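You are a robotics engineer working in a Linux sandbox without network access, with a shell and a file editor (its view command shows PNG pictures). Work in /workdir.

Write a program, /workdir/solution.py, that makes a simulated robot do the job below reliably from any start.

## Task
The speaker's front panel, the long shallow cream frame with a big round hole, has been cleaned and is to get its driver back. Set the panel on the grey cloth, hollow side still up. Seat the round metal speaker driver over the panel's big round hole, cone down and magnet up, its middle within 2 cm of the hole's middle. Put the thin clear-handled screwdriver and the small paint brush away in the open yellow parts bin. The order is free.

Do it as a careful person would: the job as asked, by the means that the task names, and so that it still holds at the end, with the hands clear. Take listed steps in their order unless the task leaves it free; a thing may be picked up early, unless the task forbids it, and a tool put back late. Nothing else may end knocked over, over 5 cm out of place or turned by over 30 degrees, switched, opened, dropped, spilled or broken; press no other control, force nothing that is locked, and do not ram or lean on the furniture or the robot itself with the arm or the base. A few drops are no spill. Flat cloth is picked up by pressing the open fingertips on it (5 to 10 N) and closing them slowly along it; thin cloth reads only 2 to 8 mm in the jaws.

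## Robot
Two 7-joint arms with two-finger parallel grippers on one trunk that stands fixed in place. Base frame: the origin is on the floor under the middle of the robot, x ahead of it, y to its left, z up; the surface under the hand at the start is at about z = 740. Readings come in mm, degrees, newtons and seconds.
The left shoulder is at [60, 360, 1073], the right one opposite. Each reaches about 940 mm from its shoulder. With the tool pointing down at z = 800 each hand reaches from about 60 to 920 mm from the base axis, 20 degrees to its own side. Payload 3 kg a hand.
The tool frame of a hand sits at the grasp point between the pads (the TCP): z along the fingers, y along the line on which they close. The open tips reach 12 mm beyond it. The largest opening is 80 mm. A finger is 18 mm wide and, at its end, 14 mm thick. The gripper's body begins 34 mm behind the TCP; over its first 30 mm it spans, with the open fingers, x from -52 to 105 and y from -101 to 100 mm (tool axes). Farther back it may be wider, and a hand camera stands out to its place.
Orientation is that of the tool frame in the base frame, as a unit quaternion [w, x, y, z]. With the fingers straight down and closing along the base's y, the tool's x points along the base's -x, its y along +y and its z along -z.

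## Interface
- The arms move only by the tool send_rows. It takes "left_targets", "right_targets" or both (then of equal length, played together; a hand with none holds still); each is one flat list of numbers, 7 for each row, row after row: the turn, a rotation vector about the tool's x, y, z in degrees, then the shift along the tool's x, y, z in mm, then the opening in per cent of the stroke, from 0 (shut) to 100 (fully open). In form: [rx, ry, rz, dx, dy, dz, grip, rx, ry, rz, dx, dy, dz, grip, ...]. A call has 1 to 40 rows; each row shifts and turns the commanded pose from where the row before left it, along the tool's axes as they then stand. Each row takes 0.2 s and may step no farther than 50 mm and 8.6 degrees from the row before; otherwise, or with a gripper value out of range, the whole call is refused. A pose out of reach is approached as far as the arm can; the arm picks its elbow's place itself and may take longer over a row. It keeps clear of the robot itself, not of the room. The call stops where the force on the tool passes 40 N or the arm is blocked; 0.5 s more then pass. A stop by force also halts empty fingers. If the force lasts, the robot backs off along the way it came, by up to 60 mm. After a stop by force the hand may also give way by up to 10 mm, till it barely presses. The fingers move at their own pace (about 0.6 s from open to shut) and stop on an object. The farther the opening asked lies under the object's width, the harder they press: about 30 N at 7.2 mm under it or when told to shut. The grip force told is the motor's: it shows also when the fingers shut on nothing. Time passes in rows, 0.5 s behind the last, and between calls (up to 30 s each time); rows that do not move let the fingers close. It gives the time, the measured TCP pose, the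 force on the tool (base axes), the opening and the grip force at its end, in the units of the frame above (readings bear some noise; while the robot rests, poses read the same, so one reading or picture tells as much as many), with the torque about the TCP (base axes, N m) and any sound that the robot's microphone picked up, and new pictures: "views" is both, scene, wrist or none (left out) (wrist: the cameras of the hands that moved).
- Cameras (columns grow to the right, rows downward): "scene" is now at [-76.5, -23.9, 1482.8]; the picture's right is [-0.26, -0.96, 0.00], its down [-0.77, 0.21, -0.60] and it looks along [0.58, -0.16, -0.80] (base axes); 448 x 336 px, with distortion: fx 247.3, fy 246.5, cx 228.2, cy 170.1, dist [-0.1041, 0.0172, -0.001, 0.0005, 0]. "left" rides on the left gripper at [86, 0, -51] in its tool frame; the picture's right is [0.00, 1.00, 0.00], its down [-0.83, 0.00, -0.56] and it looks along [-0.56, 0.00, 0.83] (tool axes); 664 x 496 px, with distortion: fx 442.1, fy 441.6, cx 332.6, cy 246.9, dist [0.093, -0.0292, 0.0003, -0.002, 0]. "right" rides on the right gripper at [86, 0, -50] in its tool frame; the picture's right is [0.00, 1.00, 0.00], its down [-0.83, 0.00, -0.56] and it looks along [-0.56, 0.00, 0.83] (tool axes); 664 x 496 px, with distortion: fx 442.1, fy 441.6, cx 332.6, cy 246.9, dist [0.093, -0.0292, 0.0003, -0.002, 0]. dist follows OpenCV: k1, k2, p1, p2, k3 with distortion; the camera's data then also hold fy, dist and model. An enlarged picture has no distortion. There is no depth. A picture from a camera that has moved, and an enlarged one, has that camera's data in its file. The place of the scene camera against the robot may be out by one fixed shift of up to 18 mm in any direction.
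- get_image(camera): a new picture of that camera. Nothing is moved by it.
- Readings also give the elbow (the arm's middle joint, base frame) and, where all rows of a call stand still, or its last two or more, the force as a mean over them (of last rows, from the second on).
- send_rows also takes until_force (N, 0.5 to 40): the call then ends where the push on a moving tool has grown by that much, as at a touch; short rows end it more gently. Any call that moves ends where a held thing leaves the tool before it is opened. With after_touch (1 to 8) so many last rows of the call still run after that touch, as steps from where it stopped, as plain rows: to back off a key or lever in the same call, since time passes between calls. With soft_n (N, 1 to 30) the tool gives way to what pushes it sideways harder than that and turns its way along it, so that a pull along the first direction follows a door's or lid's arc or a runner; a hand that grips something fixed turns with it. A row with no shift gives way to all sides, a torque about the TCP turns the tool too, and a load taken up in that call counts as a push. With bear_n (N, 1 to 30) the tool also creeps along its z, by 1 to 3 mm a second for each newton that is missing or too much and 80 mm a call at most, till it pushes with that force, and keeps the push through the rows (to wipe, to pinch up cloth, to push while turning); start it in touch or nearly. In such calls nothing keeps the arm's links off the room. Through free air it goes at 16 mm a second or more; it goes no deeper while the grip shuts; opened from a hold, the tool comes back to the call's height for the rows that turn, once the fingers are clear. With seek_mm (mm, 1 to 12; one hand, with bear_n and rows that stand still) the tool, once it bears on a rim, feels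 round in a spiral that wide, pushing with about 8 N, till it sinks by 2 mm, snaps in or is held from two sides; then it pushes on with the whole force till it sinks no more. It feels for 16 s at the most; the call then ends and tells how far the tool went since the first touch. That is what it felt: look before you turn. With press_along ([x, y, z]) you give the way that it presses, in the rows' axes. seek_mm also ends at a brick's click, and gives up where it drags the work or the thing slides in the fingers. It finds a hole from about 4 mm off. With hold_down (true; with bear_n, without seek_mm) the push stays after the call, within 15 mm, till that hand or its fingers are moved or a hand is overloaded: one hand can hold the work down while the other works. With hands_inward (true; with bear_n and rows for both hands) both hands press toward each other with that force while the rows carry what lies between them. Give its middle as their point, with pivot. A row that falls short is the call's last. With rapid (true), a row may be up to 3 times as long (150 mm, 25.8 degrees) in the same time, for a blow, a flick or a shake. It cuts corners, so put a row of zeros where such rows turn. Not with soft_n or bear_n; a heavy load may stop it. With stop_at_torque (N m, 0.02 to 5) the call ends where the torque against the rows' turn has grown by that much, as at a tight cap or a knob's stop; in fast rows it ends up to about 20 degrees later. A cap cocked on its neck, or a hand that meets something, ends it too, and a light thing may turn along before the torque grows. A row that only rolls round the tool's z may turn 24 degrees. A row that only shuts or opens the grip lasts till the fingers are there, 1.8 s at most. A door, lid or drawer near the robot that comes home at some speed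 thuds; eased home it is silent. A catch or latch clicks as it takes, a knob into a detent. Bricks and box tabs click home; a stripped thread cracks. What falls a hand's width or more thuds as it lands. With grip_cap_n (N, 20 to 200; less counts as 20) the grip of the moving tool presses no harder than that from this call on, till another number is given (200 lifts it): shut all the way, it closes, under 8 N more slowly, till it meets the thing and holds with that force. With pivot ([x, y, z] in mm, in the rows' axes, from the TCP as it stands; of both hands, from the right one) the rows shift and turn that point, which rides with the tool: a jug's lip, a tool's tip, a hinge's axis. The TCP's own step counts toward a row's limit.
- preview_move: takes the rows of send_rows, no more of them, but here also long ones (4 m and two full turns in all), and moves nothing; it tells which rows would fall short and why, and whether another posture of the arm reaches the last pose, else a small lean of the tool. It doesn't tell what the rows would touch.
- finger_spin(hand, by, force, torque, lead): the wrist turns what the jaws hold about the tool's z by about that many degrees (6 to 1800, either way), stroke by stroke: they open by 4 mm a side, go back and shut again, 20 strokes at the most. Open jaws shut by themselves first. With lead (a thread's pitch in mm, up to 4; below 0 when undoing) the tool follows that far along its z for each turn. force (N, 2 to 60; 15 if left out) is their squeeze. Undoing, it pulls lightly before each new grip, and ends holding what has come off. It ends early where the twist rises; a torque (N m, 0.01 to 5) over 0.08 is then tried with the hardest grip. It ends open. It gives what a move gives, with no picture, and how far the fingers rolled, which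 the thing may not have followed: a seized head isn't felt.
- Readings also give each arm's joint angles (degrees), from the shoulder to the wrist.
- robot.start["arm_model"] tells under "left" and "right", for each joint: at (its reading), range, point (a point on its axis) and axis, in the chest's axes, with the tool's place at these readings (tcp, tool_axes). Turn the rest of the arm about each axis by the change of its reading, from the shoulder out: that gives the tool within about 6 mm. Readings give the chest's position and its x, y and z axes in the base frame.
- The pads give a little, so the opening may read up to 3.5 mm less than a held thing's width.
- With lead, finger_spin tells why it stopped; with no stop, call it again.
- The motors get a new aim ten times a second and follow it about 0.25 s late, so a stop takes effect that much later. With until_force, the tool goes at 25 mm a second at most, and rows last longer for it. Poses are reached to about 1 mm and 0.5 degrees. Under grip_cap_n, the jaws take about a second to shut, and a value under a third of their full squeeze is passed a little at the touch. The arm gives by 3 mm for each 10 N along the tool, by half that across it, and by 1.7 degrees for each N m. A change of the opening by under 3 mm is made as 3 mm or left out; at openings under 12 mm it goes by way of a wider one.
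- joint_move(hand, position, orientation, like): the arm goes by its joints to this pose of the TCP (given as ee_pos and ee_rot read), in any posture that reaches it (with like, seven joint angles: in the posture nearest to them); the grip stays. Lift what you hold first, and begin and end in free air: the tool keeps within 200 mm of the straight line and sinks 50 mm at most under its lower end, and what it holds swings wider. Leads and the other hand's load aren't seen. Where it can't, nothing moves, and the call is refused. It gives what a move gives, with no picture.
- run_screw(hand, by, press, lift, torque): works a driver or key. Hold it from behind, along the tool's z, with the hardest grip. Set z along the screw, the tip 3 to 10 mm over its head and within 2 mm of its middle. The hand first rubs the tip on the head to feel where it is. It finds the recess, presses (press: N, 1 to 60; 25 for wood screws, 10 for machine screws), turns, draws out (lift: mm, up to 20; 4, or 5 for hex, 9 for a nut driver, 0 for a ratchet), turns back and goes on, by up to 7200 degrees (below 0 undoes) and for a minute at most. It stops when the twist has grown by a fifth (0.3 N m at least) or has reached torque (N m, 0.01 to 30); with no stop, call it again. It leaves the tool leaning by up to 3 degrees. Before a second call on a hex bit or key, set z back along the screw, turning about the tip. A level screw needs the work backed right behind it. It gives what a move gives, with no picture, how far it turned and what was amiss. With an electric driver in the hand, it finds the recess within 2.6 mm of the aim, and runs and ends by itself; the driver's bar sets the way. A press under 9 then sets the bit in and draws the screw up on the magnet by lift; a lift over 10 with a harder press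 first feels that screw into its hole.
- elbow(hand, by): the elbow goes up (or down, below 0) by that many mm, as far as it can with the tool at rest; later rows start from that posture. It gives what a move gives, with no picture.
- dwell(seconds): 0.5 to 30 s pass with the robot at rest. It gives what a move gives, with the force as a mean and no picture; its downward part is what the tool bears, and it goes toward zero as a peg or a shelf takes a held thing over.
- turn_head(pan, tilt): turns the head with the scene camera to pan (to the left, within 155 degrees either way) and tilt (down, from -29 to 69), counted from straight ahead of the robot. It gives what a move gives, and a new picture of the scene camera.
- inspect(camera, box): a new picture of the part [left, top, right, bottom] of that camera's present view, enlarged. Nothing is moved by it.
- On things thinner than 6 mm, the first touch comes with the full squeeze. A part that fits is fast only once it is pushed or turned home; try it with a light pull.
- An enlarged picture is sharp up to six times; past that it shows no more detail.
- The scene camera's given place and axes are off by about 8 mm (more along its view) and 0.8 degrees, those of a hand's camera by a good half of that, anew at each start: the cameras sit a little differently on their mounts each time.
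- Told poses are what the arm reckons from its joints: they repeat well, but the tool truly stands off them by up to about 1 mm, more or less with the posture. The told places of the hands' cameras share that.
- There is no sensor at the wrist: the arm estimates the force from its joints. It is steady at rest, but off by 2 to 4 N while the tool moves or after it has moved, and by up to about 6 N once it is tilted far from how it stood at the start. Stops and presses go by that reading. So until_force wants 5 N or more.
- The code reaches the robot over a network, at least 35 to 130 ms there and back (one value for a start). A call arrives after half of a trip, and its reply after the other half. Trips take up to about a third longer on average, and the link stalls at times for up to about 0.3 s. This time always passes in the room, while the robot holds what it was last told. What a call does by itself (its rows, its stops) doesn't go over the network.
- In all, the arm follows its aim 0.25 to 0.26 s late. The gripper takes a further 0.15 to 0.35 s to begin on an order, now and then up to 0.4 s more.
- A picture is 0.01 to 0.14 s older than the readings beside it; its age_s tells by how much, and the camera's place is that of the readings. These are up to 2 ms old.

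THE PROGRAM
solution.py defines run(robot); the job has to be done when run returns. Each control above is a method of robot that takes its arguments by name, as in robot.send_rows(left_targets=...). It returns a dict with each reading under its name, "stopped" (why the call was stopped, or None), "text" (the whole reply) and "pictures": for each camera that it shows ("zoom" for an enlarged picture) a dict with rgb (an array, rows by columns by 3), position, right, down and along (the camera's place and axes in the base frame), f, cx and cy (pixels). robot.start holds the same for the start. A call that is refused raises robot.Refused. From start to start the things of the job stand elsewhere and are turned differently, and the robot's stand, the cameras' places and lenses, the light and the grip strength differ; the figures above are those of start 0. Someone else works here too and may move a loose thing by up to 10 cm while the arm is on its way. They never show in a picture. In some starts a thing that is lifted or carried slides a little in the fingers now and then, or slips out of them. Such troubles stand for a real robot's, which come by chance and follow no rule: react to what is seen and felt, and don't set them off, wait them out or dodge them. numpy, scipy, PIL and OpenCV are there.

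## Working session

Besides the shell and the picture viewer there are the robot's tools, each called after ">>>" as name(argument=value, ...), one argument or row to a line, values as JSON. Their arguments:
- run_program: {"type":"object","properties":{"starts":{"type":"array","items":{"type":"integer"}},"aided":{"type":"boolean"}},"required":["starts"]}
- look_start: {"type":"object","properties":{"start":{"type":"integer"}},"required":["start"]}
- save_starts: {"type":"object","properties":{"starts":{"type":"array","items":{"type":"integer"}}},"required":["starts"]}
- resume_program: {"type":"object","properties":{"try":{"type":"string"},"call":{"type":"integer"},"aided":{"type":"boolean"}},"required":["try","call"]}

Start 0 reads:
clock: 0.0
left_ee_pos: [491.6, 167.2, 1172.0]
left_ee_rot: [0.001, 0.001, 1.0, 0.0]
left_force: [0.0, 0.0, 0.0]
left_ft_torque: [0.0, 0.0, 0.0]
left_width: 79.9
left_grip_force: 0.1
left_joint angles: [13.3, -16.2, 9.5, 121.1, 2.7, 74.9, 21.7]
left_elbow: [47.1, 349.0, 1399.1]
right_ee_pos: [588.8, -308.7, 1114.2]
right_ee_rot: [0.0, 0.0, 1.0, 0.0]
right_force: [0.0, 0.0, 0.0]
right_ft_torque: [0.0, 0.0, 0.0]
right_width: 79.9
right_grip_force: 0.0
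right_joint angles: [4.2, -4.5, 1.3, 117.4, 0.1, 67.1, 5.5]
right_elbow: [117.0, -354.1, 1393.9]
chest position: [0.1, 0.1, 1072.9]
chest axes: [[1.0, -0.0002, 0.0], [0.0002, 1.0, 0.0], [0.0, 0.0, 1.0]]
head pan, tilt: [-15.3, 53.4]
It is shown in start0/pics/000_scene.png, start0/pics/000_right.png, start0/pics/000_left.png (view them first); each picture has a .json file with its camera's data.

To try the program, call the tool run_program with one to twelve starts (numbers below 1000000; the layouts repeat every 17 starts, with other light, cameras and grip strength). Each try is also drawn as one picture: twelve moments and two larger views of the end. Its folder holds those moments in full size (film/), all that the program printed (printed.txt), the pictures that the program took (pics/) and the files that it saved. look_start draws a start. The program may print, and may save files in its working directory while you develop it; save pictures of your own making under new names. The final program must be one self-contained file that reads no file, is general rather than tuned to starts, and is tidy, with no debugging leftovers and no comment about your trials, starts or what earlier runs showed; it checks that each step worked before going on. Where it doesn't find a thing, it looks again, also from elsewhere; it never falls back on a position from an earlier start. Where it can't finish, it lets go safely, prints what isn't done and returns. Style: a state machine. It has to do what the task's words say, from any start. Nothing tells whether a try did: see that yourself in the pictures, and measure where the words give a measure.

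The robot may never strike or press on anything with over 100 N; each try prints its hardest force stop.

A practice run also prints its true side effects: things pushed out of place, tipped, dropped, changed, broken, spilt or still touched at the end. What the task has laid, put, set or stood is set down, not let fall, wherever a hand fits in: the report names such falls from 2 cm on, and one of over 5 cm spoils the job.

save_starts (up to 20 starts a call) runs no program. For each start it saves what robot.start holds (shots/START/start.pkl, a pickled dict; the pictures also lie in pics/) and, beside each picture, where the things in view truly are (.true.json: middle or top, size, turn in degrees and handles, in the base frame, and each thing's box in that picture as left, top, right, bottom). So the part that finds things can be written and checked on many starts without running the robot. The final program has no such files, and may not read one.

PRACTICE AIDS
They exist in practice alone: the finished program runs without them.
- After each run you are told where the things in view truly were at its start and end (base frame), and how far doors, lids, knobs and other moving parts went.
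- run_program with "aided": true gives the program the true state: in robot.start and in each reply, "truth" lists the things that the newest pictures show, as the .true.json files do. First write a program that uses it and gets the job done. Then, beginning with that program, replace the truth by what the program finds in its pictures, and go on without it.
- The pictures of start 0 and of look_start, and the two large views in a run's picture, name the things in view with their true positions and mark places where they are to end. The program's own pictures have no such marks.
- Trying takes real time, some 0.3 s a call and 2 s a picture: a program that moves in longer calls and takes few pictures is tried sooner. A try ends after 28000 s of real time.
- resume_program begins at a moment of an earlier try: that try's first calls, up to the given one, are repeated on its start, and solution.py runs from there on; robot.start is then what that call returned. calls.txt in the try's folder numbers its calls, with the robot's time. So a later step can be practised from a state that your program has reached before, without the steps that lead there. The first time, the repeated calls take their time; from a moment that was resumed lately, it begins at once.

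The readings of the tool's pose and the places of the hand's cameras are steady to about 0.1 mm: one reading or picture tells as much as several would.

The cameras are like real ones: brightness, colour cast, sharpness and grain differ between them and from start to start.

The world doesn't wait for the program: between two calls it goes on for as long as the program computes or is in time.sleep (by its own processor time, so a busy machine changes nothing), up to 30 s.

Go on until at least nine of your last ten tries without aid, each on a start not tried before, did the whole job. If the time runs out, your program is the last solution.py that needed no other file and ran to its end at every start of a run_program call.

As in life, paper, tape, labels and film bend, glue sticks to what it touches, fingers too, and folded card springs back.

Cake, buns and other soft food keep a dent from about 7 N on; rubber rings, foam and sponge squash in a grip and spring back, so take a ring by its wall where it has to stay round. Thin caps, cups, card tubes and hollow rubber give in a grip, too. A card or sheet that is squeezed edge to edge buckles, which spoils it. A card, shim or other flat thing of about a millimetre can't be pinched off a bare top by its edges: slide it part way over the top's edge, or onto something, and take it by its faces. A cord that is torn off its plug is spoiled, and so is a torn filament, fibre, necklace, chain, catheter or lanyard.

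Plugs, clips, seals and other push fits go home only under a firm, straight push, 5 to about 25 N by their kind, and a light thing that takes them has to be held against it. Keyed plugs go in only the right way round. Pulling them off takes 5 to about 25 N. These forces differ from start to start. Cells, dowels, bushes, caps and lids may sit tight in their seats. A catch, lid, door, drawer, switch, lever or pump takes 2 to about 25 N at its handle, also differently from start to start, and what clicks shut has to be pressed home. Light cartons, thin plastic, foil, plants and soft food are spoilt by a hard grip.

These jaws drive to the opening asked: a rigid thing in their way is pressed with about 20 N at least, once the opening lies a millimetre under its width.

```bash
cd /workdir; ls -laR . | head -50; cat start0/pics/*.json; nproc; free -g; python3 -c "import cv2, numpy, scipy; print(cv2.__version__, numpy.__version__, scipy.__version__)"; python3 --version; pip list 2>/dev/null
```

```text
.:
total 16
drwxr-xr-x  4 agent agent 4096 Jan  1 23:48 .
drwxr-xr-x 22 root  root  4096 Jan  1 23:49 ..
drwxr-xr-x  2 agent agent 4096 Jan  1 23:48 pics
drwxr-xr-x  3 agent agent 4096 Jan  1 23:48 start0

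./pics:
total 8
drwxr-xr-x 2 agent agent 4096 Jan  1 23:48 .
drwxr-xr-x 4 agent agent 4096 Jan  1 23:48 ..

./start0:
total 12
drwxr-xr-x 3 agent agent 4096 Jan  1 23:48 .
drwxr-xr-x 4 agent agent 4096 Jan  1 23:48 ..
drwxr-xr-x 2 agent agent 4096 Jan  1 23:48 pics

./start0/pics:
total 1228
drwxr-xr-x 2 agent agent   4096 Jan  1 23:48 .
drwxr-xr-x 3 agent agent   4096 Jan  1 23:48 ..
-rw-r--r-- 1 agent agent    271 Jan  1  1970 000_left.json
-rw-r--r-- 1 agent agent 503580 Jan  1  1970 000_left.png
-rw-r--r-- 1 agent agent    271 Jan  1  1970 000_right.json
-rw-r--r-- 1 agent agent 455184 Jan  1  1970 000_right.png
-rw-r--r-- 1 agent agent    275 Jan  1  1970 000_scene.json
-rw-r--r-- 1 agent agent 274408 Jan  1  1970 000_scene.png
{"position": [405.2, 167.2, 1222.6], "right": [0.0008, 1.0, 0.0001], "down": [0.8258, -0.0008, 0.5639], "along": [0.5639, -0.0004, -0.8258], "f": 442.1, "cx": 332.6, "cy": 246.9, "fy": 441.6, "dist": [0.093, -0.0292, 0.0003, -0.002, 0], "model": "radial", "age_s": 0.027}{"position": [502.8, -308.5, 1164.8], "right": [-0.0006, 1.0, 0.0003], "down": [0.8263, 0.0003, 0.5632], "along": [0.5632, 0.0005, -0.8263], "f": 442.1, "cx": 332.6, "cy": 246.9, "fy": 441.6, "dist": [0.093, -0.0292, 0.0003, -0.002, 0], "model": "radial", "age_s": 0.027}{"position": [-76.5, -23.9, 1482.8], "right": [-0.2636, -0.9646, 0.0], "down": [-0.7742, 0.2116, -0.5965], "along": [0.5754, -0.1572, -0.8026], "f": 247.3, "cx": 228.2, "cy": 170.1, "fy": 246.5, "dist": [-0.1041, 0.0172, -0.001, 0.0005, 0], "model": "radial", "age_s": 0.022}2
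               total        used        free      shared  buff/cache   available
Mem:               3           0           3           0           0           3
Swap:              0           0           0
4.12.0 2.3.5 1.16.1
Python 3.13.15
```

View /workdir/start0/pics/000_scene.png

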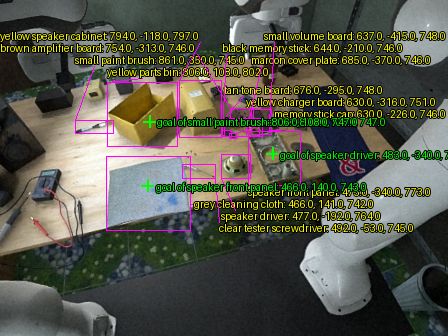

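View /workdir/start0/pics/000_right.png

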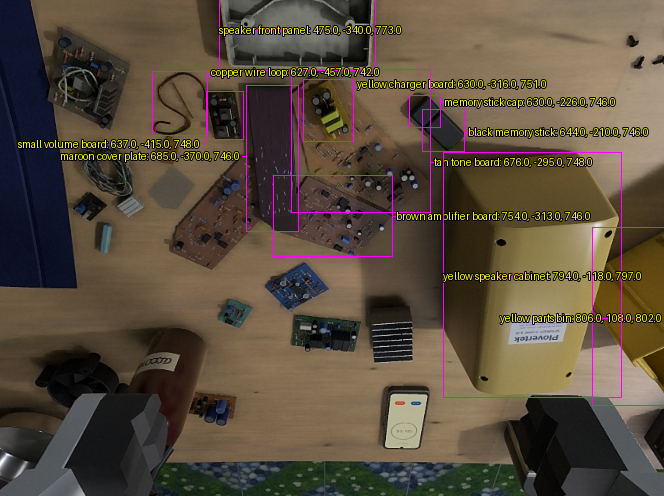

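View /workdir/start0/pics/000_left.png

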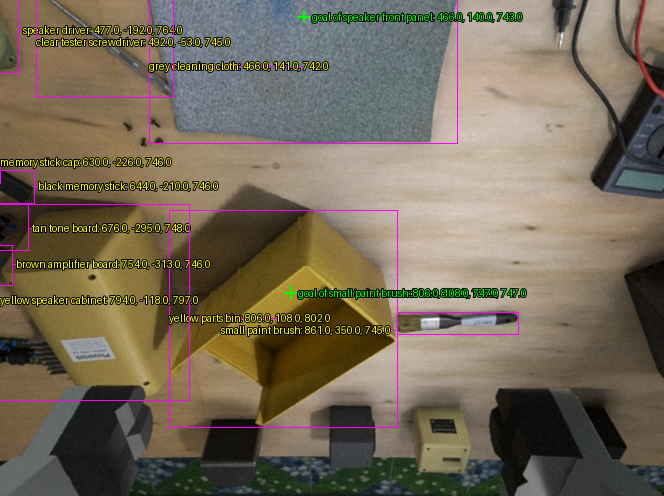

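>>> save_starts(
  starts=[0,1,2,3,4,5,6,7,8,9,10,11,12,13,14,15,16],
)

```text
shots/0: start.pkl, pics/000_scene.true.json, pics/000_right.true.json, pics/000_left.true.json
shots/1: start.pkl, pics/000_scene.true.json, pics/000_right.true.json, pics/000_left.true.json
shots/2: start.pkl, pics/000_scene.true.json, pics/000_right.true.json, pics/000_left.true.json
shots/3: start.pkl, pics/000_scene.true.json, pics/000_right.true.json, pics/000_left.true.json
shots/4: start.pkl, pics/000_scene.true.json, pics/000_right.true.json, pics/000_left.true.json
shots/5: start.pkl, pics/000_scene.true.json, pics/000_right.true.json, pics/000_left.true.json
shots/6: start.pkl, pics/000_scene.true.json, pics/000_right.true.json, pics/000_left.true.json
shots/7: start.pkl, pics/000_scene.true.json, pics/000_right.true.json, pics/000_left.true.json
shots/8: start.pkl, pics/000_scene.true.json, pics/000_right.true.json, pics/000_left.true.json
shots/9: start.pkl, pics/000_scene.true.json, pics/000_right.true.json, pics/000_left.true.json
shots/10: start.pkl, pics/000_scene.true.json, pics/000_right.true.json, pics/000_left.true.json
shots/11: start.pkl, pics/000_scene.true.json, pics/000_right.true.json, pics/000_left.true.json
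shots/12: start.pkl, pics/000_scene.true.json, pics/000_right.true.json, pics/000_left.true.json
shots/13: start.pkl, pics/000_scene.true.json, pics/000_right.true.json, pics/000_left.true.json
shots/14: start.pkl, pics/000_scene.true.json, pics/000_right.true.json, pics/000_left.true.json
shots/15: start.pkl, pics/000_scene.true.json, pics/000_right.true.json, pics/000_left.true.json
shots/16: start.pkl, pics/000_scene.true.json, pics/000_right.true.json, pics/000_left.true.json
```

```bash
cd /workdir; ls shots/0 shots/0/pics; cat shots/0/pics/000_scene.true.json; echo; python3 -c "
import pickle
d=pickle.load(open('shots/0/start.pkl','rb'))
for k,v in d.items():
    if k=='pictures':
        for c,p in v.items():
            print(c,{a:(b if a!='rgb' else b.shape) for a,b in p.items()})
    else: print(k,repr(v))
"
```

```text
shots/0:
pics
start.pkl

shots/0/pics:
000_left.json
000_left.png
000_left.true.json
000_right.json
000_right.png
000_right.true.json
000_scene.json
000_scene.png
000_scene.true.json
{"time_s": 0.0, "things": [{"name": "speaker front panel", "centre": [475.0, -340.0, 773.0], "size": [122.0, 232.0, 66.0], "yaw": -90.0, "tilt": 0, "foot_top_z": [740.0, 806.0], "box": [248, 131, 300, 185]}, {"name": "grey cleaning cloth", "centre": [466.0, 141.0, 742.0], "corners": [[587.0, 277.0, 743.0], [347.0, 288.0, 743.0], [338.0, 8.0, 741.0], [579.0, -3.0, 743.0]], "top_z": 744.0, "own_corners": [[347.0, 288.0, 743.0], [338.0, 8.0, 741.0], [579.0, -3.0, 743.0], [587.0, 277.0, 743.0]], "lies_open": 1.0, "box": [106, 156, 190, 230]}, {"name": "speaker driver", "centre": [477.0, -192.0, 764.0], "size": [94.0, 94.0, 49.0], "yaw": -84.0, "tilt": 0, "foot_top_z": [740.0, 789.0], "box": [221, 154, 250, 178]}, {"name": "front panel driver seat", "top": [483.0, -340.0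, 752.0], "size": [92.0, 92.0], "yaw": -90.0}, {"name": "clear tester screwdriver", "centre": [492.0, -53.0, 745.0], "size": [12.0, 10.0, 135.0], "yaw": 140.0, "tilt": 93, "foot_top_z": [736.0, 753.0], "box": [182, 164, 215, 178]}, {"name": "yellow parts bin", "centre": [806.0, 108.0, 802.0], "size": [150.0, 235.0, 125.0], "yaw": 44.0, "tilt": 0, "foot_top_z": [740.0, 865.0], "handles": [[885.0, 25.0, 805.0]], "box": [107, 82, 177, 146]}, {"name": "small paint brush", "centre": [861.0, 350.0, 745.0], "size": [170.0, 28.0, 10.0], "yaw": 96.0, "tilt": 0, "foot_top_z": [740.0, 750.0], "box": [75, 120, 113, 133]}, {"name": "yellow charger board", "centre": [630.0, -316.0, 751.0], "size": [50.0, 27.0, 17.0], "yaw": -153.0, "tilt": 0, "foot_top_z": [743.0, 760.0], "box": [246, 126, 259, 136]}, {"name": "memory stick cap", "centre": [630.0, -226.0, 746.0], "size": [23.0, 11.0, 19.0], "yaw": -41.0, "tilt": 90, "foot_top_z": [740.0, 751.0], "box": [229, 133, 236, 138]}, {"name": "tan tone board", "centre": [676.0, -295.0, 748.0], "size": [163.0, 83.0, 16.0], "yaw": -137.0, "tilt": 0, "foot_top_z": [740.0, 756.0], "box": [224, 118, 262, 136]}, {"name": "maroon cover plate", "centre": [685.0, -370.0, 746.0], "size": [152.0, 40.0, 7.0], "yaw": -180.0, "tilt": 2, "foot_top_z": [740.0, 752.0], "box": [251, 109, 271, 134]}, {"name": "black memory stick", "centre": [644.0, -210.0, 746.0], "size": [23.0, 11.0, 48.0], "yaw": -41.0, "tilt": 90, "foot_top_z": [740.0, 751.0], "box": [222, 130, 231, 136]}, {"name": "small volume board", "centre": [637.0, -415.0, 748.0], "size": [44.0, 27.0, 16.0], "yaw": -177.0, "tilt": 0, "foot_top_z": [740.0, 756.0], "box": [269, 121, 279, 130]}, {"name": "copper wire loop", "centre": [627.0, -457.0, 742.0], "size": [57.0, 59.0, 5.0], "yaw": -90.0, "tilt":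 0, "foot_top_z": [740.0, 745.0]}, {"name": "brown amplifier board", "centre": [754.0, -313.0, 746.0], "size": [102.0, 86.0, 11.0], "yaw": -122.0, "tilt": 0, "foot_top_z": [740.0, 751.0], "box": [230, 108, 253, 120]}, {"name": "yellow speaker cabinet", "centre": [794.0, -118.0, 797.0], "size": [122.0, 232.0, 115.0], "yaw": -84.0, "tilt": 0, "foot_top_z": [740.0, 855.0], "box": [179, 80, 221, 137]}]}
stopped None
text 'clock: 0.0\nleft_ee_pos: [491.6, 167.2, 1172.0]\nleft_ee_rot: [0.001, 0.001, 1.0, 0.0]\nleft_force: [0.0, 0.0, 0.0]\nleft_ft_torque: [0.0, 0.0, 0.0]\nleft_width: 79.9\nleft_grip_force: 0.1\nleft_joint angles: [13.3, -16.2, 9.5, 121.1, 2.7, 74.9, 21.7]\nleft_elbow: [47.1, 349.0, 1399.1]\nright_ee_pos: [588.8, -308.7, 1114.2]\nright_ee_rot: [0.0, 0.0, 1.0, 0.0]\nright_force: [0.0, 0.0, 0.0]\nright_ft_torque: [0.0, 0.0, 0.0]\nright_width: 79.9\nright_grip_force: 0.0\nright_joint angles: [4.2, -4.5, 1.3, 117.4, 0.1, 67.1, 5.5]\nright_elbow: [117.0, -354.1, 1393.9]\nchest position: [0.1, 0.1, 1072.9]\nchest axes: [[1.0, -0.0002, 0.0], [0.0002, 1.0, 0.0], [0.0, 0.0, 1.0]]\nhead pan, tilt: [-15.3, 53.4]'
clock 0.0
left_ee_pos [491.6, 167.2, 1172.0]
left_ee_rot [0.001, 0.001, 1.0, 0.0]
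left_force [0.0, 0.0, 0.0]
left_ft_torque [0.0, 0.0, 0.0]
left_width 79.9
left_grip_force 0.1
left_joint angles [13.3, -16.2, 9.5, 121.1, 2.7, 74.9, 21.7]
left_elbow [47.1, 349.0, 1399.1]
right_ee_pos [588.8, -308.7, 1114.2]
right_ee_rot [0.0, 0.0, 1.0, 0.0]
right_force [0.0, 0.0, 0.0]
right_ft_torque [0.0, 0.0, 0.0]
right_width 79.9
right_grip_force 0.0
right_joint angles [4.2, -4.5, 1.3, 117.4, 0.1, 67.1, 5.5]
right_elbow [117.0, -354.1, 1393.9]
chest position [0.1, 0.1, 1072.9]
chest axes [[1.0, -0.0002, 0.0], [0.0002, 1.0, 0.0], [0.0, 0.0, 1.0]]
head pan, tilt [-15.3, 53.4]
scene {'position': array([ -76.5,  -23.9, 1482.8]), 'right': array([-0.2636, -0.9646,  0.    ]), 'down': array([-0.7742,  0.2116, -0.5965]), 'along': array([ 0.5754, -0.1572, -0.8026]), 'f': 247.3, 'cx': 228.2, 'cy': 170.1, 'fy': 246.5, 'dist': array([-0.1041,  0.0172, -0.001 ,  0.0005,  0.    ]), 'model': 'radial', 'age_s': 0.022, 'rgb': (336, 448, 3)}
right {'position': array([ 502.8, -308.5, 1164.8]), 'right': array([-6.e-04,  1.e+00,  3.e-04]), 'down': array([8.263e-01, 3.000e-04, 5.632e-01]), 'along': array([ 5.632e-01,  5.000e-04, -8.263e-01]), 'f': 442.1, 'cx': 332.6, 'cy': 246.9, 'fy': 441.6, 'dist': array([ 0.093 , -0.0292,  0.0003, -0.002 ,  0.    ]), 'model': 'radial', 'age_s': 0.027, 'rgb': (496, 664, 3)}
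left {'position': array([ 405.2,  167.2, 1222.6]), 'right': array([8.e-04, 1.e+00, 1.e-04]), 'down': array([ 8.258e-01, -8.000e-04,  5.639e-01]), 'along': array([ 5.639e-01, -4.000e-04, -8.258e-01]), 'f': 442.1, 'cx': 332.6, 'cy': 246.9, 'fy': 441.6, 'dist': array([ 0.093 , -0.0292,  0.0003, -0.002 ,  0.    ]), 'model': 'radial', 'age_s': 0.027, 'rgb': (496, 664, 3)}
arm_model {'left': {'at': [13.32, -16.24, 9.51, 121.07, 2.73, 74.92, 21.66], 'range': [[-164.0, 164.0], [-99.0, 99.0], [-164.0, 164.0], [6.0, 174.0], [-164.0, 164.0], [-33.0, 179.0], [-209.0, 119.0]], 'point': [[60.0, 360.0, 0.0], [60.0, 360.0, 0.0], [-26.0, 380.4, 303.4], [46.9, 349.1, 326.1], [409.7, 200.1, 306.1], [409.7, 200.1, 306.1], [491.6, 167.5, 199.2]], 'axis': [[0.0, 0.0, -1.0], [0.2304, 0.9731, 0.0], [0.2721, -0.0644, -0.9601], [0.3816, 0.9232, 0.0462], [-0.8971, 0.3578, 0.2593], [0.3706, 0.9288, 0.0002], [-0.0009, 0.0001, 1.0]], 'slides': [False, False, False, False, False, False, False], 'tcp': [491.7, 167.5, 99.2], 'tool_axes': [[-1.0, 0.0015, -0.0009], [0.0015, 1.0, -0.0001], [0.0009, -0.0001, -1.0]]}, 'right': {'at': [4.23, -4.49, 1.28, 117.37, 0.11, 67.12, 5.46], 'range': [[-164.0, 164.0], [-99.0, 99.0], [-164.0, 164.0], [6.0, 174.0], [-164.0, 164.0], [-33.0, 179.0], [-209.0, 119.0]], 'point': [[60.0, -360.0, 0.0], [60.0, -360.0, 0.0], [35.3, -361.8, 315.0], [117.2, -353.9, 321.5], [501.3, -317.1, 248.2], [501.3, -317.1, 248.2], [588.9, -308.7, 141.2]], 'axis': [[0.0, 0.0, 1.0], [-0.0737, 0.9973, 0.0], [-0.078, -0.0058, 0.9969], [-0.0958, 0.9954, -0.0017], [0.9171, 0.0876, -0.3889], [-0.0951, 0.9955, 0.0001], [0.0, 0.0001, -1.0]], 'slides': [False, False, False, False, False, False, False], 'tcp': [588.9, -308.7, 41.2], 'tool_axes': [[-1.0, 0.0001, 0.0], [0.0001, 1.0, 0.0001], [0.0, 0.0001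, -1.0]]}}
```

```bash
cd /workdir; cat > summ.py <<'E'
import json,pickle,sys
for s in map(int,sys.argv[1:]):
    d=pickle.load(open(f'shots/{s}/start.pkl','rb'))
    T={}
    for c in ['scene','left','right']:
        for t in json.load(open(f'shots/{s}/pics/000_{c}.true.json'))['things']: T[t['name']]=t
    print('--',s,d['left_ee_pos'],d['right_ee_pos'],d['head pan, tilt'],d['pictures']['scene']['position'],d['chest position'])
    for n in ['speaker front panel','front panel driver seat','grey cleaning cloth','speaker driver','clear tester screwdriver','yellow parts bin','small paint brush','yellow speaker cabinet']:
        t=T.get(n)
        if t: print('   ',n,t.get('centre',t.get('top')),t.get('size'),t.get('yaw'),t.get('tilt'),t.get('foot_top_z'),t.get('corners',''))
        else: print('   ',n,'MISSING')
E
python3 summ.py $(seq 0 16)
python3 -c "
from PIL import Image
ims=[Image.open(f'shots/{s}/pics/000_scene.png') for s in range(17)]
for k in range(3):
    W=Image.new('RGB',(448*3,336*2))
    for i,im in enumerate(ims[k*6:k*6+6]): W.paste(im,(448*(i%3),336*(i//3)))
    W.save(f'pics/m{k}.png')
"
```

```text
-- 0 [491.6, 167.2, 1172.0] [588.8, -308.7, 1114.2] [-15.3, 53.4] [ -76.5  -23.9 1482.8] [0.1, 0.1, 1072.9]
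    speaker front panel [475.0, -340.0, 773.0] [122.0, 232.0, 66.0] -90.0 0 [740.0, 806.0] 
    front panel driver seat [483.0, -340.0, 752.0] [92.0, 92.0] -90.0 None None 
    grey cleaning cloth [466.0, 141.0, 742.0] None None None None [[587.0, 277.0, 743.0], [347.0, 288.0, 743.0], [338.0, 8.0, 741.0], [579.0, -3.0, 743.0]]
    speaker driver [477.0, -192.0, 764.0] [94.0, 94.0, 49.0] -84.0 0 [740.0, 789.0] 
    clear tester screwdriver [492.0, -53.0, 745.0] [12.0, 10.0, 135.0] 140.0 93 [736.0, 753.0] 
    yellow parts bin [806.0, 108.0, 802.0] [150.0, 235.0, 125.0] 44.0 0 [740.0, 865.0] 
    small paint brush [861.0, 350.0, 745.0] [170.0, 28.0, 10.0] 96.0 0 [740.0, 750.0] 
    yellow speaker cabinet [794.0, -118.0, 797.0] [122.0, 232.0, 115.0] -84.0 0 [740.0, 855.0] 
-- 1 [576.7, 202.0, 1099.1] [542.9, -224.3, 1103.7] [-12.9, 51.8] [ -73.3  -20.8 1485.4] [-0.1, -0.0, 1073.0]
    speaker front panel [425.0, -340.0, 773.0] [122.0, 232.0, 66.0] -90.0 0 [740.0, 806.0] 
    front panel driver seat [433.0, -340.0, 752.0] [92.0, 92.0] -90.0 None None 
    grey cleaning cloth [416.0, 141.0, 742.0] None None None None [[537.0, 278.0, 743.0], [297.0, 288.0, 743.0], [288.0, 8.0, 741.0], [529.0, -3.0, 743.0]]
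    speaker driver [373.0, -182.0, 764.0] [94.0, 94.0, 49.0] -90.0 0 [740.0, 789.0] 
    clear tester screwdriver [442.0, -53.0, 745.0] [12.0, 10.0, 135.0] 140.0 93 [736.0, 753.0] 
    yellow parts bin [752.0, 102.0, 802.0] [150.0, 235.0, 125.0] 126.0 0 [740.0, 865.0] 
    small paint brush [775.0, 315.0, 745.0] [170.0, 28.0, 10.0] -153.0 0 [740.0, 750.0] 
    yellow speaker cabinet [744.0, -118.0, 797.0] [122.0, 232.0, 115.0] -84.0 0 [740.0, 855.0] 
-- 2 [333.8, 39.4, 1161.1] [478.2, -481.8, 1118.4] [-12.7, 56.9] [ -80.4  -18.8 1477.5] [0.0, -0.0, 1072.9]
    speaker front panel [375.0, -440.0, 773.0] [122.0, 232.0, 66.0] -90.0 0 [740.0, 806.0] 
    front panel driver seat [383.0, -440.0, 752.0] [92.0, 92.0] -90.0 None None 
    grey cleaning cloth [366.0, 41.0, 742.0] None None None None [[487.0, 178.0, 743.0], [247.0, 188.0, 743.0], [238.0, -92.0, 741.0], [479.0, -103.0, 743.0]]
    speaker driver [353.0, -288.0, 764.0] [94.0, 94.0, 49.0] 19.0 0 [740.0, 789.0] 
    clear tester screwdriver [392.0, -153.0, 745.0] [12.0, 10.0, 135.0] 140.0 93 [736.0, 753.0] 
    yellow parts bin [647.0, 35.0, 802.0] [150.0, 235.0, 125.0] -173.0 0 [740.0, 865.0] 
    small paint brush [415.0, 231.0, 745.0] [170.0, 28.0, 10.0] -3.0 0 [740.0, 750.0] 
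    yellow speaker cabinet MISSING
-- 3 [476.5, 209.7, 1098.9] [554.9, -266.1, 1169.2] [-8.1, 44.1] [ -62.6  -14.5 1498.5] [0.1, 0.1, 1073.0]
    speaker front panel [475.0, -340.0, 773.0] [122.0, 232.0, 66.0] -90.0 0 [740.0, 806.0] 
    front panel driver seat [483.0, -340.0, 752.0] [92.0, 92.0] -90.0 None None 
    grey cleaning cloth [466.0, 141.0, 742.0] None None None None [[587.0, 277.0, 743.0], [347.0, 288.0, 743.0], [338.0, 8.0, 741.0], [579.0, -3.0, 743.0]]
    speaker driver [440.0, -191.0, 764.0] [94.0, 94.0, 49.0] 141.0 0 [740.0, 789.0] 
    clear tester screwdriver [492.0, -53.0, 745.0] [12.0, 10.0, 135.0] 140.0 93 [736.0, 753.0] 
    yellow parts bin [773.0, 136.0, 802.0] [150.0, 235.0, 125.0] 177.0 0 [740.0, 865.0] 
    small paint brush [713.0, 365.0, 745.0] [170.0, 28.0, 10.0] 116.0 0 [740.0, 750.0] 
    yellow speaker cabinet MISSING
-- 4 [634.2, 124.0, 1098.4] [454.1, -343.0, 1123.1] [-11.5, 50.2] [ -70.9  -19.  1488. ] [-0.1, 0.1, 1072.9]
    speaker front panel [475.0, -440.0, 773.0] [122.0, 232.0, 66.0] -90.0 0 [740.0, 806.0] 
    front panel driver seat [483.0, -440.0, 752.0] [92.0, 92.0] -90.0 None None 
    grey cleaning cloth [466.0, 41.0, 742.0] None None None None [[587.0, 178.0, 743.0], [347.0, 188.0, 743.0], [338.0, -92.0, 741.0], [579.0, -103.0, 743.0]]
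    speaker driver [408.0, -291.0, 764.0] [94.0, 94.0, 49.0] -38.0 0 [740.0, 789.0] 
    clear tester screwdriver [492.0, -153.0, 745.0] [12.0, 10.0, 135.0] 140.0 93 [736.0, 753.0] 
    yellow parts bin [807.0, -8.0, 802.0] [150.0, 235.0, 125.0] -178.0 0 [740.0, 865.0] 
    small paint brush [846.0, 286.0, 745.0] [170.0, 28.0, 10.0] 74.0 0 [740.0, 750.0] 
    yellow speaker cabinet MISSING
-- 5 [533.8, 108.7, 1086.2] [479.0, -317.3, 1107.7] [-6.1, 41.3] [ -59.1  -11.1 1503.5] [0.0, 0.0, 1073.1]
    speaker front panel [425.0, -440.0, 773.0] [122.0, 232.0, 66.0] -90.0 0 [740.0, 806.0] 
    front panel driver seat [433.0, -440.0, 752.0] [92.0, 92.0] -90.0 None None 
    grey cleaning cloth [416.0, 41.0, 742.0] None None None None [[537.0, 178.0, 743.0], [297.0, 188.0, 743.0], [288.0, -92.0, 741.0], [529.0, -103.0, 743.0]]
    speaker driver [444.0, -296.0, 764.0] [94.0, 94.0, 49.0] -42.0 0 [740.0, 789.0] 
    clear tester screwdriver [442.0, -153.0, 745.0] [12.0, 10.0, 135.0] 140.0 93 [736.0, 753.0] 
    yellow parts bin [698.0, 6.0, 802.0] [150.0, 235.0, 125.0] -68.0 0 [740.0, 865.0] 
    small paint brush [817.0, 240.0, 745.0] [170.0, 28.0, 10.0] 126.0 0 [740.0, 750.0] 
    yellow speaker cabinet [744.0, -218.0, 797.0] [122.0, 232.0, 115.0] -84.0 0 [740.0, 855.0] 
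-- 6 [582.2, 161.8, 1129.3] [502.2, -294.7, 1126.1] [0.1, 52.9] [-7.2600e+01  1.0000e-01  1.4837e+03] [-0.1, 0.0, 1072.9]
    speaker front panel [337.0, -409.0, 773.0] [122.0, 232.0, 66.0] 84.0 0 [740.0, 806.0] 
    front panel driver seat [329.0, -408.0, 752.0] [92.0, 92.0] 84.0 None None 
    grey cleaning cloth [366.0, 91.0, 742.0] None None None None [[487.0, 228.0, 743.0], [247.0, 238.0, 743.0], [238.0, -42.0, 741.0], [479.0, -53.0, 743.0]]
    speaker driver [359.0, -239.0, 764.0] [94.0, 94.0, 49.0] 7.0 0 [740.0, 789.0] 
    clear tester screwdriver [392.0, -103.0, 745.0] [12.0, 10.0, 135.0] 140.0 93 [736.0, 753.0] 
    yellow parts bin [648.0, 146.0, 802.0] [150.0, 235.0, 125.0] 97.0 0 [740.0, 865.0] 
    small paint brush [715.0, 357.0, 745.0] [170.0, 28.0, 10.0] 114.0 0 [740.0, 750.0] 
    yellow speaker cabinet [694.0, -168.0, 797.0] [122.0, 232.0, 115.0] -84.0 0 [740.0, 855.0] 
-- 7 [577.6, 215.9, 1108.4] [585.1, -285.6, 1111.9] [0.8, 48.9] [ -67.3    1.5 1490.1] [-0.1, 0.1, 1073.1]
    speaker front panel [456.0, -414.0, 773.0] [122.0, 232.0, 66.0] -91.0 0 [740.0, 806.0] 
    front panel driver seat [464.0, -414.0, 752.0] [92.0, 92.0] -91.0 None None 
    grey cleaning cloth [466.0, 141.0, 742.0] None None None None [[587.0, 277.0, 743.0], [347.0, 288.0, 743.0], [338.0, 8.0, 741.0], [579.0, -3.0, 743.0]]
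    speaker driver [423.0, -210.0, 764.0] [94.0, 94.0, 49.0] 79.0 0 [740.0, 789.0] 
    clear tester screwdriver [492.0, -53.0, 745.0] [12.0, 10.0, 135.0] 140.0 93 [736.0, 753.0] 
    yellow parts bin [806.0, 217.0, 802.0] [150.0, 235.0, 125.0] 101.0 0 [740.0, 865.0] 
    small paint brush [748.0, 410.0, 745.0] [170.0, 28.0, 10.0] -45.0 0 [740.0, 750.0] 
    yellow speaker cabinet [794.0, -118.0, 797.0] [122.0, 232.0, 115.0] -84.0 0 [740.0, 855.0] 
-- 8 [581.8, 181.3, 1124.8] [567.4, -284.4, 1156.6] [-4.3, 48.9] [ -67.6   -7.2 1490.1] [-0.1, 0.1, 1072.9]
    speaker front panel [475.0, -390.0, 773.0] [122.0, 232.0, 66.0] -90.0 0 [740.0, 806.0] 
    front panel driver seat [483.0, -390.0, 752.0] [92.0, 92.0] -90.0 None None 
    grey cleaning cloth [466.0, 91.0, 742.0] None None None None [[587.0, 228.0, 743.0], [347.0, 238.0, 743.0], [338.0, -42.0, 741.0], [579.0, -53.0, 743.0]]
    speaker driver [490.0, -239.0, 764.0] [94.0, 94.0, 49.0] 178.0 0 [740.0, 789.0] 
    clear tester screwdriver [492.0, -103.0, 745.0] [12.0, 10.0, 135.0] 140.0 93 [736.0, 753.0] 
    yellow parts bin [739.0, 85.0, 802.0] [150.0, 235.0, 125.0] -152.0 0 [740.0, 865.0] 
    small paint brush [780.0, 434.0, 745.0] [170.0, 28.0, 10.0] -168.0 0 [740.0, 750.0] 
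    yellow speaker cabinet [794.0, -168.0, 797.0] [122.0, 232.0, 115.0] -84.0 0 [740.0, 855.0] 
-- 9 [641.3, 210.6, 1157.1] [488.9, -351.1, 1173.1] [-13.5, 43.2] [ -63.5  -24.2 1500.1] [-0.1, -0.0, 1073.0]
    speaker front panel [475.0, -390.0, 773.0] [122.0, 232.0, 66.0] -90.0 0 [740.0, 806.0] 
    front panel driver seat [483.0, -390.0, 752.0] [92.0, 92.0] -90.0 None None 
    grey cleaning cloth [466.0, 91.0, 742.0] None None None None [[587.0, 227.0, 743.0], [347.0, 238.0, 743.0], [338.0, -42.0, 741.0], [579.0, -53.0, 743.0]]
    speaker driver [481.0, -241.0, 764.0] [94.0, 94.0, 49.0] -25.0 0 [740.0, 789.0] 
    clear tester screwdriver [492.0, -103.0, 745.0] [12.0, 10.0, 135.0] 140.0 93 [736.0, 753.0] 
    yellow parts bin [749.0, 58.0, 802.0] [150.0, 235.0, 125.0] -164.0 0 [740.0, 865.0] 
    small paint brush [799.0, 349.0, 745.0] [170.0, 28.0, 10.0] -160.0 0 [740.0, 750.0] 
    yellow speaker cabinet MISSING
-- 10 [689.3, 111.3, 1103.2] [616.0, -319.0, 1183.8] [-10.7, 46.3] [ -65.7  -18.5 1494.6] [0.1, -0.1, 1073.0]
    speaker front panel [425.0, -390.0, 773.0] [122.0, 232.0, 66.0] -90.0 0 [740.0, 806.0] 
    front panel driver seat [433.0, -390.0, 752.0] [92.0, 92.0] -90.0 None None 
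    grey cleaning cloth [416.0, 91.0, 742.0] None None None None [[537.0, 227.0, 743.0], [297.0, 238.0, 743.0], [288.0, -42.0, 741.0], [529.0, -53.0, 743.0]]
    speaker driver [433.0, -249.0, 764.0] [94.0, 94.0, 49.0] -138.0 0 [740.0, 789.0] 
    clear tester screwdriver [442.0, -103.0, 745.0] [12.0, 10.0, 135.0] 140.0 93 [736.0, 753.0] 
    yellow parts bin [743.0, 55.0, 802.0] [150.0, 235.0, 125.0] -7.0 0 [740.0, 865.0] 
    small paint brush [716.0, 395.0, 745.0] [170.0, 28.0, 10.0] 107.0 0 [740.0, 750.0] 
    yellow speaker cabinet [744.0, -168.0, 797.0] [122.0, 232.0, 115.0] -84.0 0 [740.0, 855.0] 
-- 11 [609.9, 227.9, 1126.7] [585.7, -355.3, 1125.3] [-0.5, 58.7] [-8.1200e+01 -7.0000e-01  1.4747e+03] [0.0, -0.0, 1073.0]
    speaker front panel [355.0, -353.0, 773.0] [122.0, 232.0, 66.0] -86.0 0 [740.0, 806.0] 
    front panel driver seat [363.0, -352.0, 752.0] [92.0, 92.0] -86.0 None None 
    grey cleaning cloth [366.0, 141.0, 742.0] None None None None [[487.0, 277.0, 743.0], [247.0, 288.0, 743.0], [238.0, 8.0, 741.0], [479.0, -3.0, 743.0]]
    speaker driver [385.0, -211.0, 764.0] [94.0, 94.0, 49.0] -172.0 0 [740.0, 789.0] 
    clear tester screwdriver [392.0, -53.0, 745.0] [12.0, 10.0, 135.0] 140.0 93 [736.0, 753.0] 
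    yellow parts bin [641.0, 82.0, 802.0] [150.0, 235.0, 125.0] -78.0 0 [740.0, 865.0] 
    small paint brush [723.0, 311.0, 745.0] [170.0, 28.0, 10.0] 148.0 0 [740.0, 750.0] 
    yellow speaker cabinet MISSING
-- 12 [505.9, 219.0, 1130.8] [549.4, -235.5, 1117.0] [-6.5, 50.6] [ -70.1  -10.7 1487.3] [-0.0, 0.0, 1072.9]
    speaker front panel [425.0, -340.0, 773.0] [122.0, 232.0, 66.0] -90.0 0 [740.0, 806.0] 
    front panel driver seat [433.0, -340.0, 752.0] [92.0, 92.0] -90.0 None None 
    grey cleaning cloth [416.0, 141.0, 742.0] None None None None [[537.0, 277.0, 743.0], [297.0, 288.0, 743.0], [288.0, 8.0, 741.0], [529.0, -3.0, 743.0]]
    speaker driver [447.0, -209.0, 764.0] [94.0, 94.0, 49.0] 10.0 0 [740.0, 789.0] 
    clear tester screwdriver [442.0, -53.0, 745.0] [12.0, 10.0, 135.0] 140.0 93 [736.0, 753.0] 
    yellow parts bin [621.0, 173.0, 802.0] [150.0, 235.0, 125.0] -179.0 0 [740.0, 865.0] 
    small paint brush [722.0, 409.0, 745.0] [170.0, 28.0, 10.0] -69.0 0 [740.0, 750.0] 
    yellow speaker cabinet [744.0, -118.0, 797.0] [122.0, 232.0, 115.0] -84.0 0 [740.0, 855.0] 
-- 13 [685.7, 110.4, 1143.6] [507.7, -392.8, 1084.5] [-3.3, 43.7] [ -61.2   -6.  1499.1] [-0.1, 0.1, 1072.9]
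    speaker front panel [425.0, -440.0, 773.0] [122.0, 232.0, 66.0] -90.0 0 [740.0, 806.0] 
    front panel driver seat [433.0, -440.0, 752.0] [92.0, 92.0] -90.0 None None 
    grey cleaning cloth [416.0, 41.0, 742.0] None None None None [[537.0, 178.0, 743.0], [297.0, 188.0, 743.0], [288.0, -92.0, 741.0], [529.0, -103.0, 743.0]]
    speaker driver [415.0, -314.0, 764.0] [94.0, 94.0, 49.0] -174.0 0 [740.0, 789.0] 
    clear tester screwdriver [442.0, -153.0, 745.0] [12.0, 10.0, 135.0] 140.0 93 [736.0, 753.0] 
    yellow parts bin [748.0, 121.0, 802.0] [150.0, 235.0, 125.0] -106.0 0 [740.0, 865.0] 
    small paint brush [690.0, 327.0, 745.0] [170.0, 28.0, 10.0] 74.0 0 [740.0, 750.0] 
    yellow speaker cabinet [744.0, -218.0, 797.0] [122.0, 232.0, 115.0] -84.0 0 [740.0, 855.0] 
-- 14 [652.3, 108.4, 1105.7] [500.4, -372.6, 1157.5] [-0.1, 49.6] [-6.8300e+01 -2.0000e-01  1.4889e+03] [-0.1, 0.0, 1073.0]
    speaker front panel [475.0, -390.0, 773.0] [122.0, 232.0, 66.0] -90.0 0 [740.0, 806.0] 
    front panel driver seat [483.0, -390.0, 752.0] [92.0, 92.0] -90.0 None None 
    grey cleaning cloth [466.0, 91.0, 742.0] None None None None [[587.0, 227.0, 743.0], [347.0, 238.0, 743.0], [338.0, -42.0, 741.0], [579.0, -53.0, 743.0]]
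    speaker driver [480.0, -251.0, 764.0] [94.0, 94.0, 49.0] 99.0 0 [740.0, 789.0] 
    clear tester screwdriver [492.0, -103.0, 745.0] [12.0, 10.0, 135.0] 140.0 93 [736.0, 753.0] 
    yellow parts bin [785.0, 80.0, 802.0] [150.0, 235.0, 125.0] -179.0 0 [740.0, 865.0] 
    small paint brush [770.0, 347.0, 745.0] [170.0, 28.0, 10.0] -83.0 0 [740.0, 750.0] 
    yellow speaker cabinet [794.0, -168.0, 797.0] [122.0, 232.0, 115.0] -84.0 0 [740.0, 855.0] 
-- 15 [589.3, 178.1, 1167.0] [524.3, -282.4, 1095.8] [-1.1, 53.8] [ -73.9   -1.7 1482.1] [-0.1, -0.0, 1072.9]
    speaker front panel [425.0, -340.0, 773.0] [122.0, 232.0, 66.0] -90.0 0 [740.0, 806.0] 
    front panel driver seat [433.0, -340.0, 752.0] [92.0, 92.0] -90.0 None None 
    grey cleaning cloth [416.0, 141.0, 742.0] None None None None [[537.0, 278.0, 743.0], [297.0, 288.0, 743.0], [288.0, 8.0, 741.0], [529.0, -3.0, 743.0]]
    speaker driver [437.0, -166.0, 764.0] [94.0, 94.0, 49.0] -139.0 0 [740.0, 789.0] 
    clear tester screwdriver [442.0, -53.0, 745.0] [12.0, 10.0, 135.0] 140.0 93 [736.0, 753.0] 
    yellow parts bin [749.0, 202.0, 802.0] [150.0, 235.0, 125.0] 168.0 0 [740.0, 865.0] 
    small paint brush [721.0, 437.0, 745.0] [170.0, 28.0, 10.0] -28.0 0 [740.0, 750.0] 
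    yellow speaker cabinet [744.0, -118.0, 797.0] [122.0, 232.0, 115.0] -84.0 0 [740.0, 855.0] 
-- 16 [618.4, 211.1, 1145.2] [568.0, -299.4, 1157.7] [-10.7, 47.8] [ -67.6  -18.2 1492. ] [0.1, 0.1, 1073.1]
    speaker front panel [447.0, -369.0, 773.0] [122.0, 232.0, 66.0] 94.0 0 [740.0, 806.0] 
    front panel driver seat [439.0, -370.0, 752.0] [92.0, 92.0] 94.0 None None 
    grey cleaning cloth [466.0, 91.0, 742.0] None None None None [[587.0, 228.0, 743.0], [347.0, 238.0, 743.0], [338.0, -42.0, 741.0], [579.0, -53.0, 743.0]]
    speaker driver [473.0, -230.0, 764.0] [94.0, 94.0, 49.0] 89.0 0 [740.0, 789.0] 
    clear tester screwdriver [492.0, -103.0, 745.0] [12.0, 10.0, 135.0] 140.0 93 [736.0, 753.0] 
    yellow parts bin [800.0, 48.0, 802.0] [150.0, 235.0, 125.0] 173.0 0 [740.0, 865.0] 
    small paint brush [841.0, 329.0, 745.0] [170.0, 28.0, 10.0] 154.0 0 [740.0, 750.0] 
    yellow speaker cabinet [794.0, -168.0, 797.0] [122.0, 232.0, 115.0] -84.0 0 [740.0, 855.0] 
```

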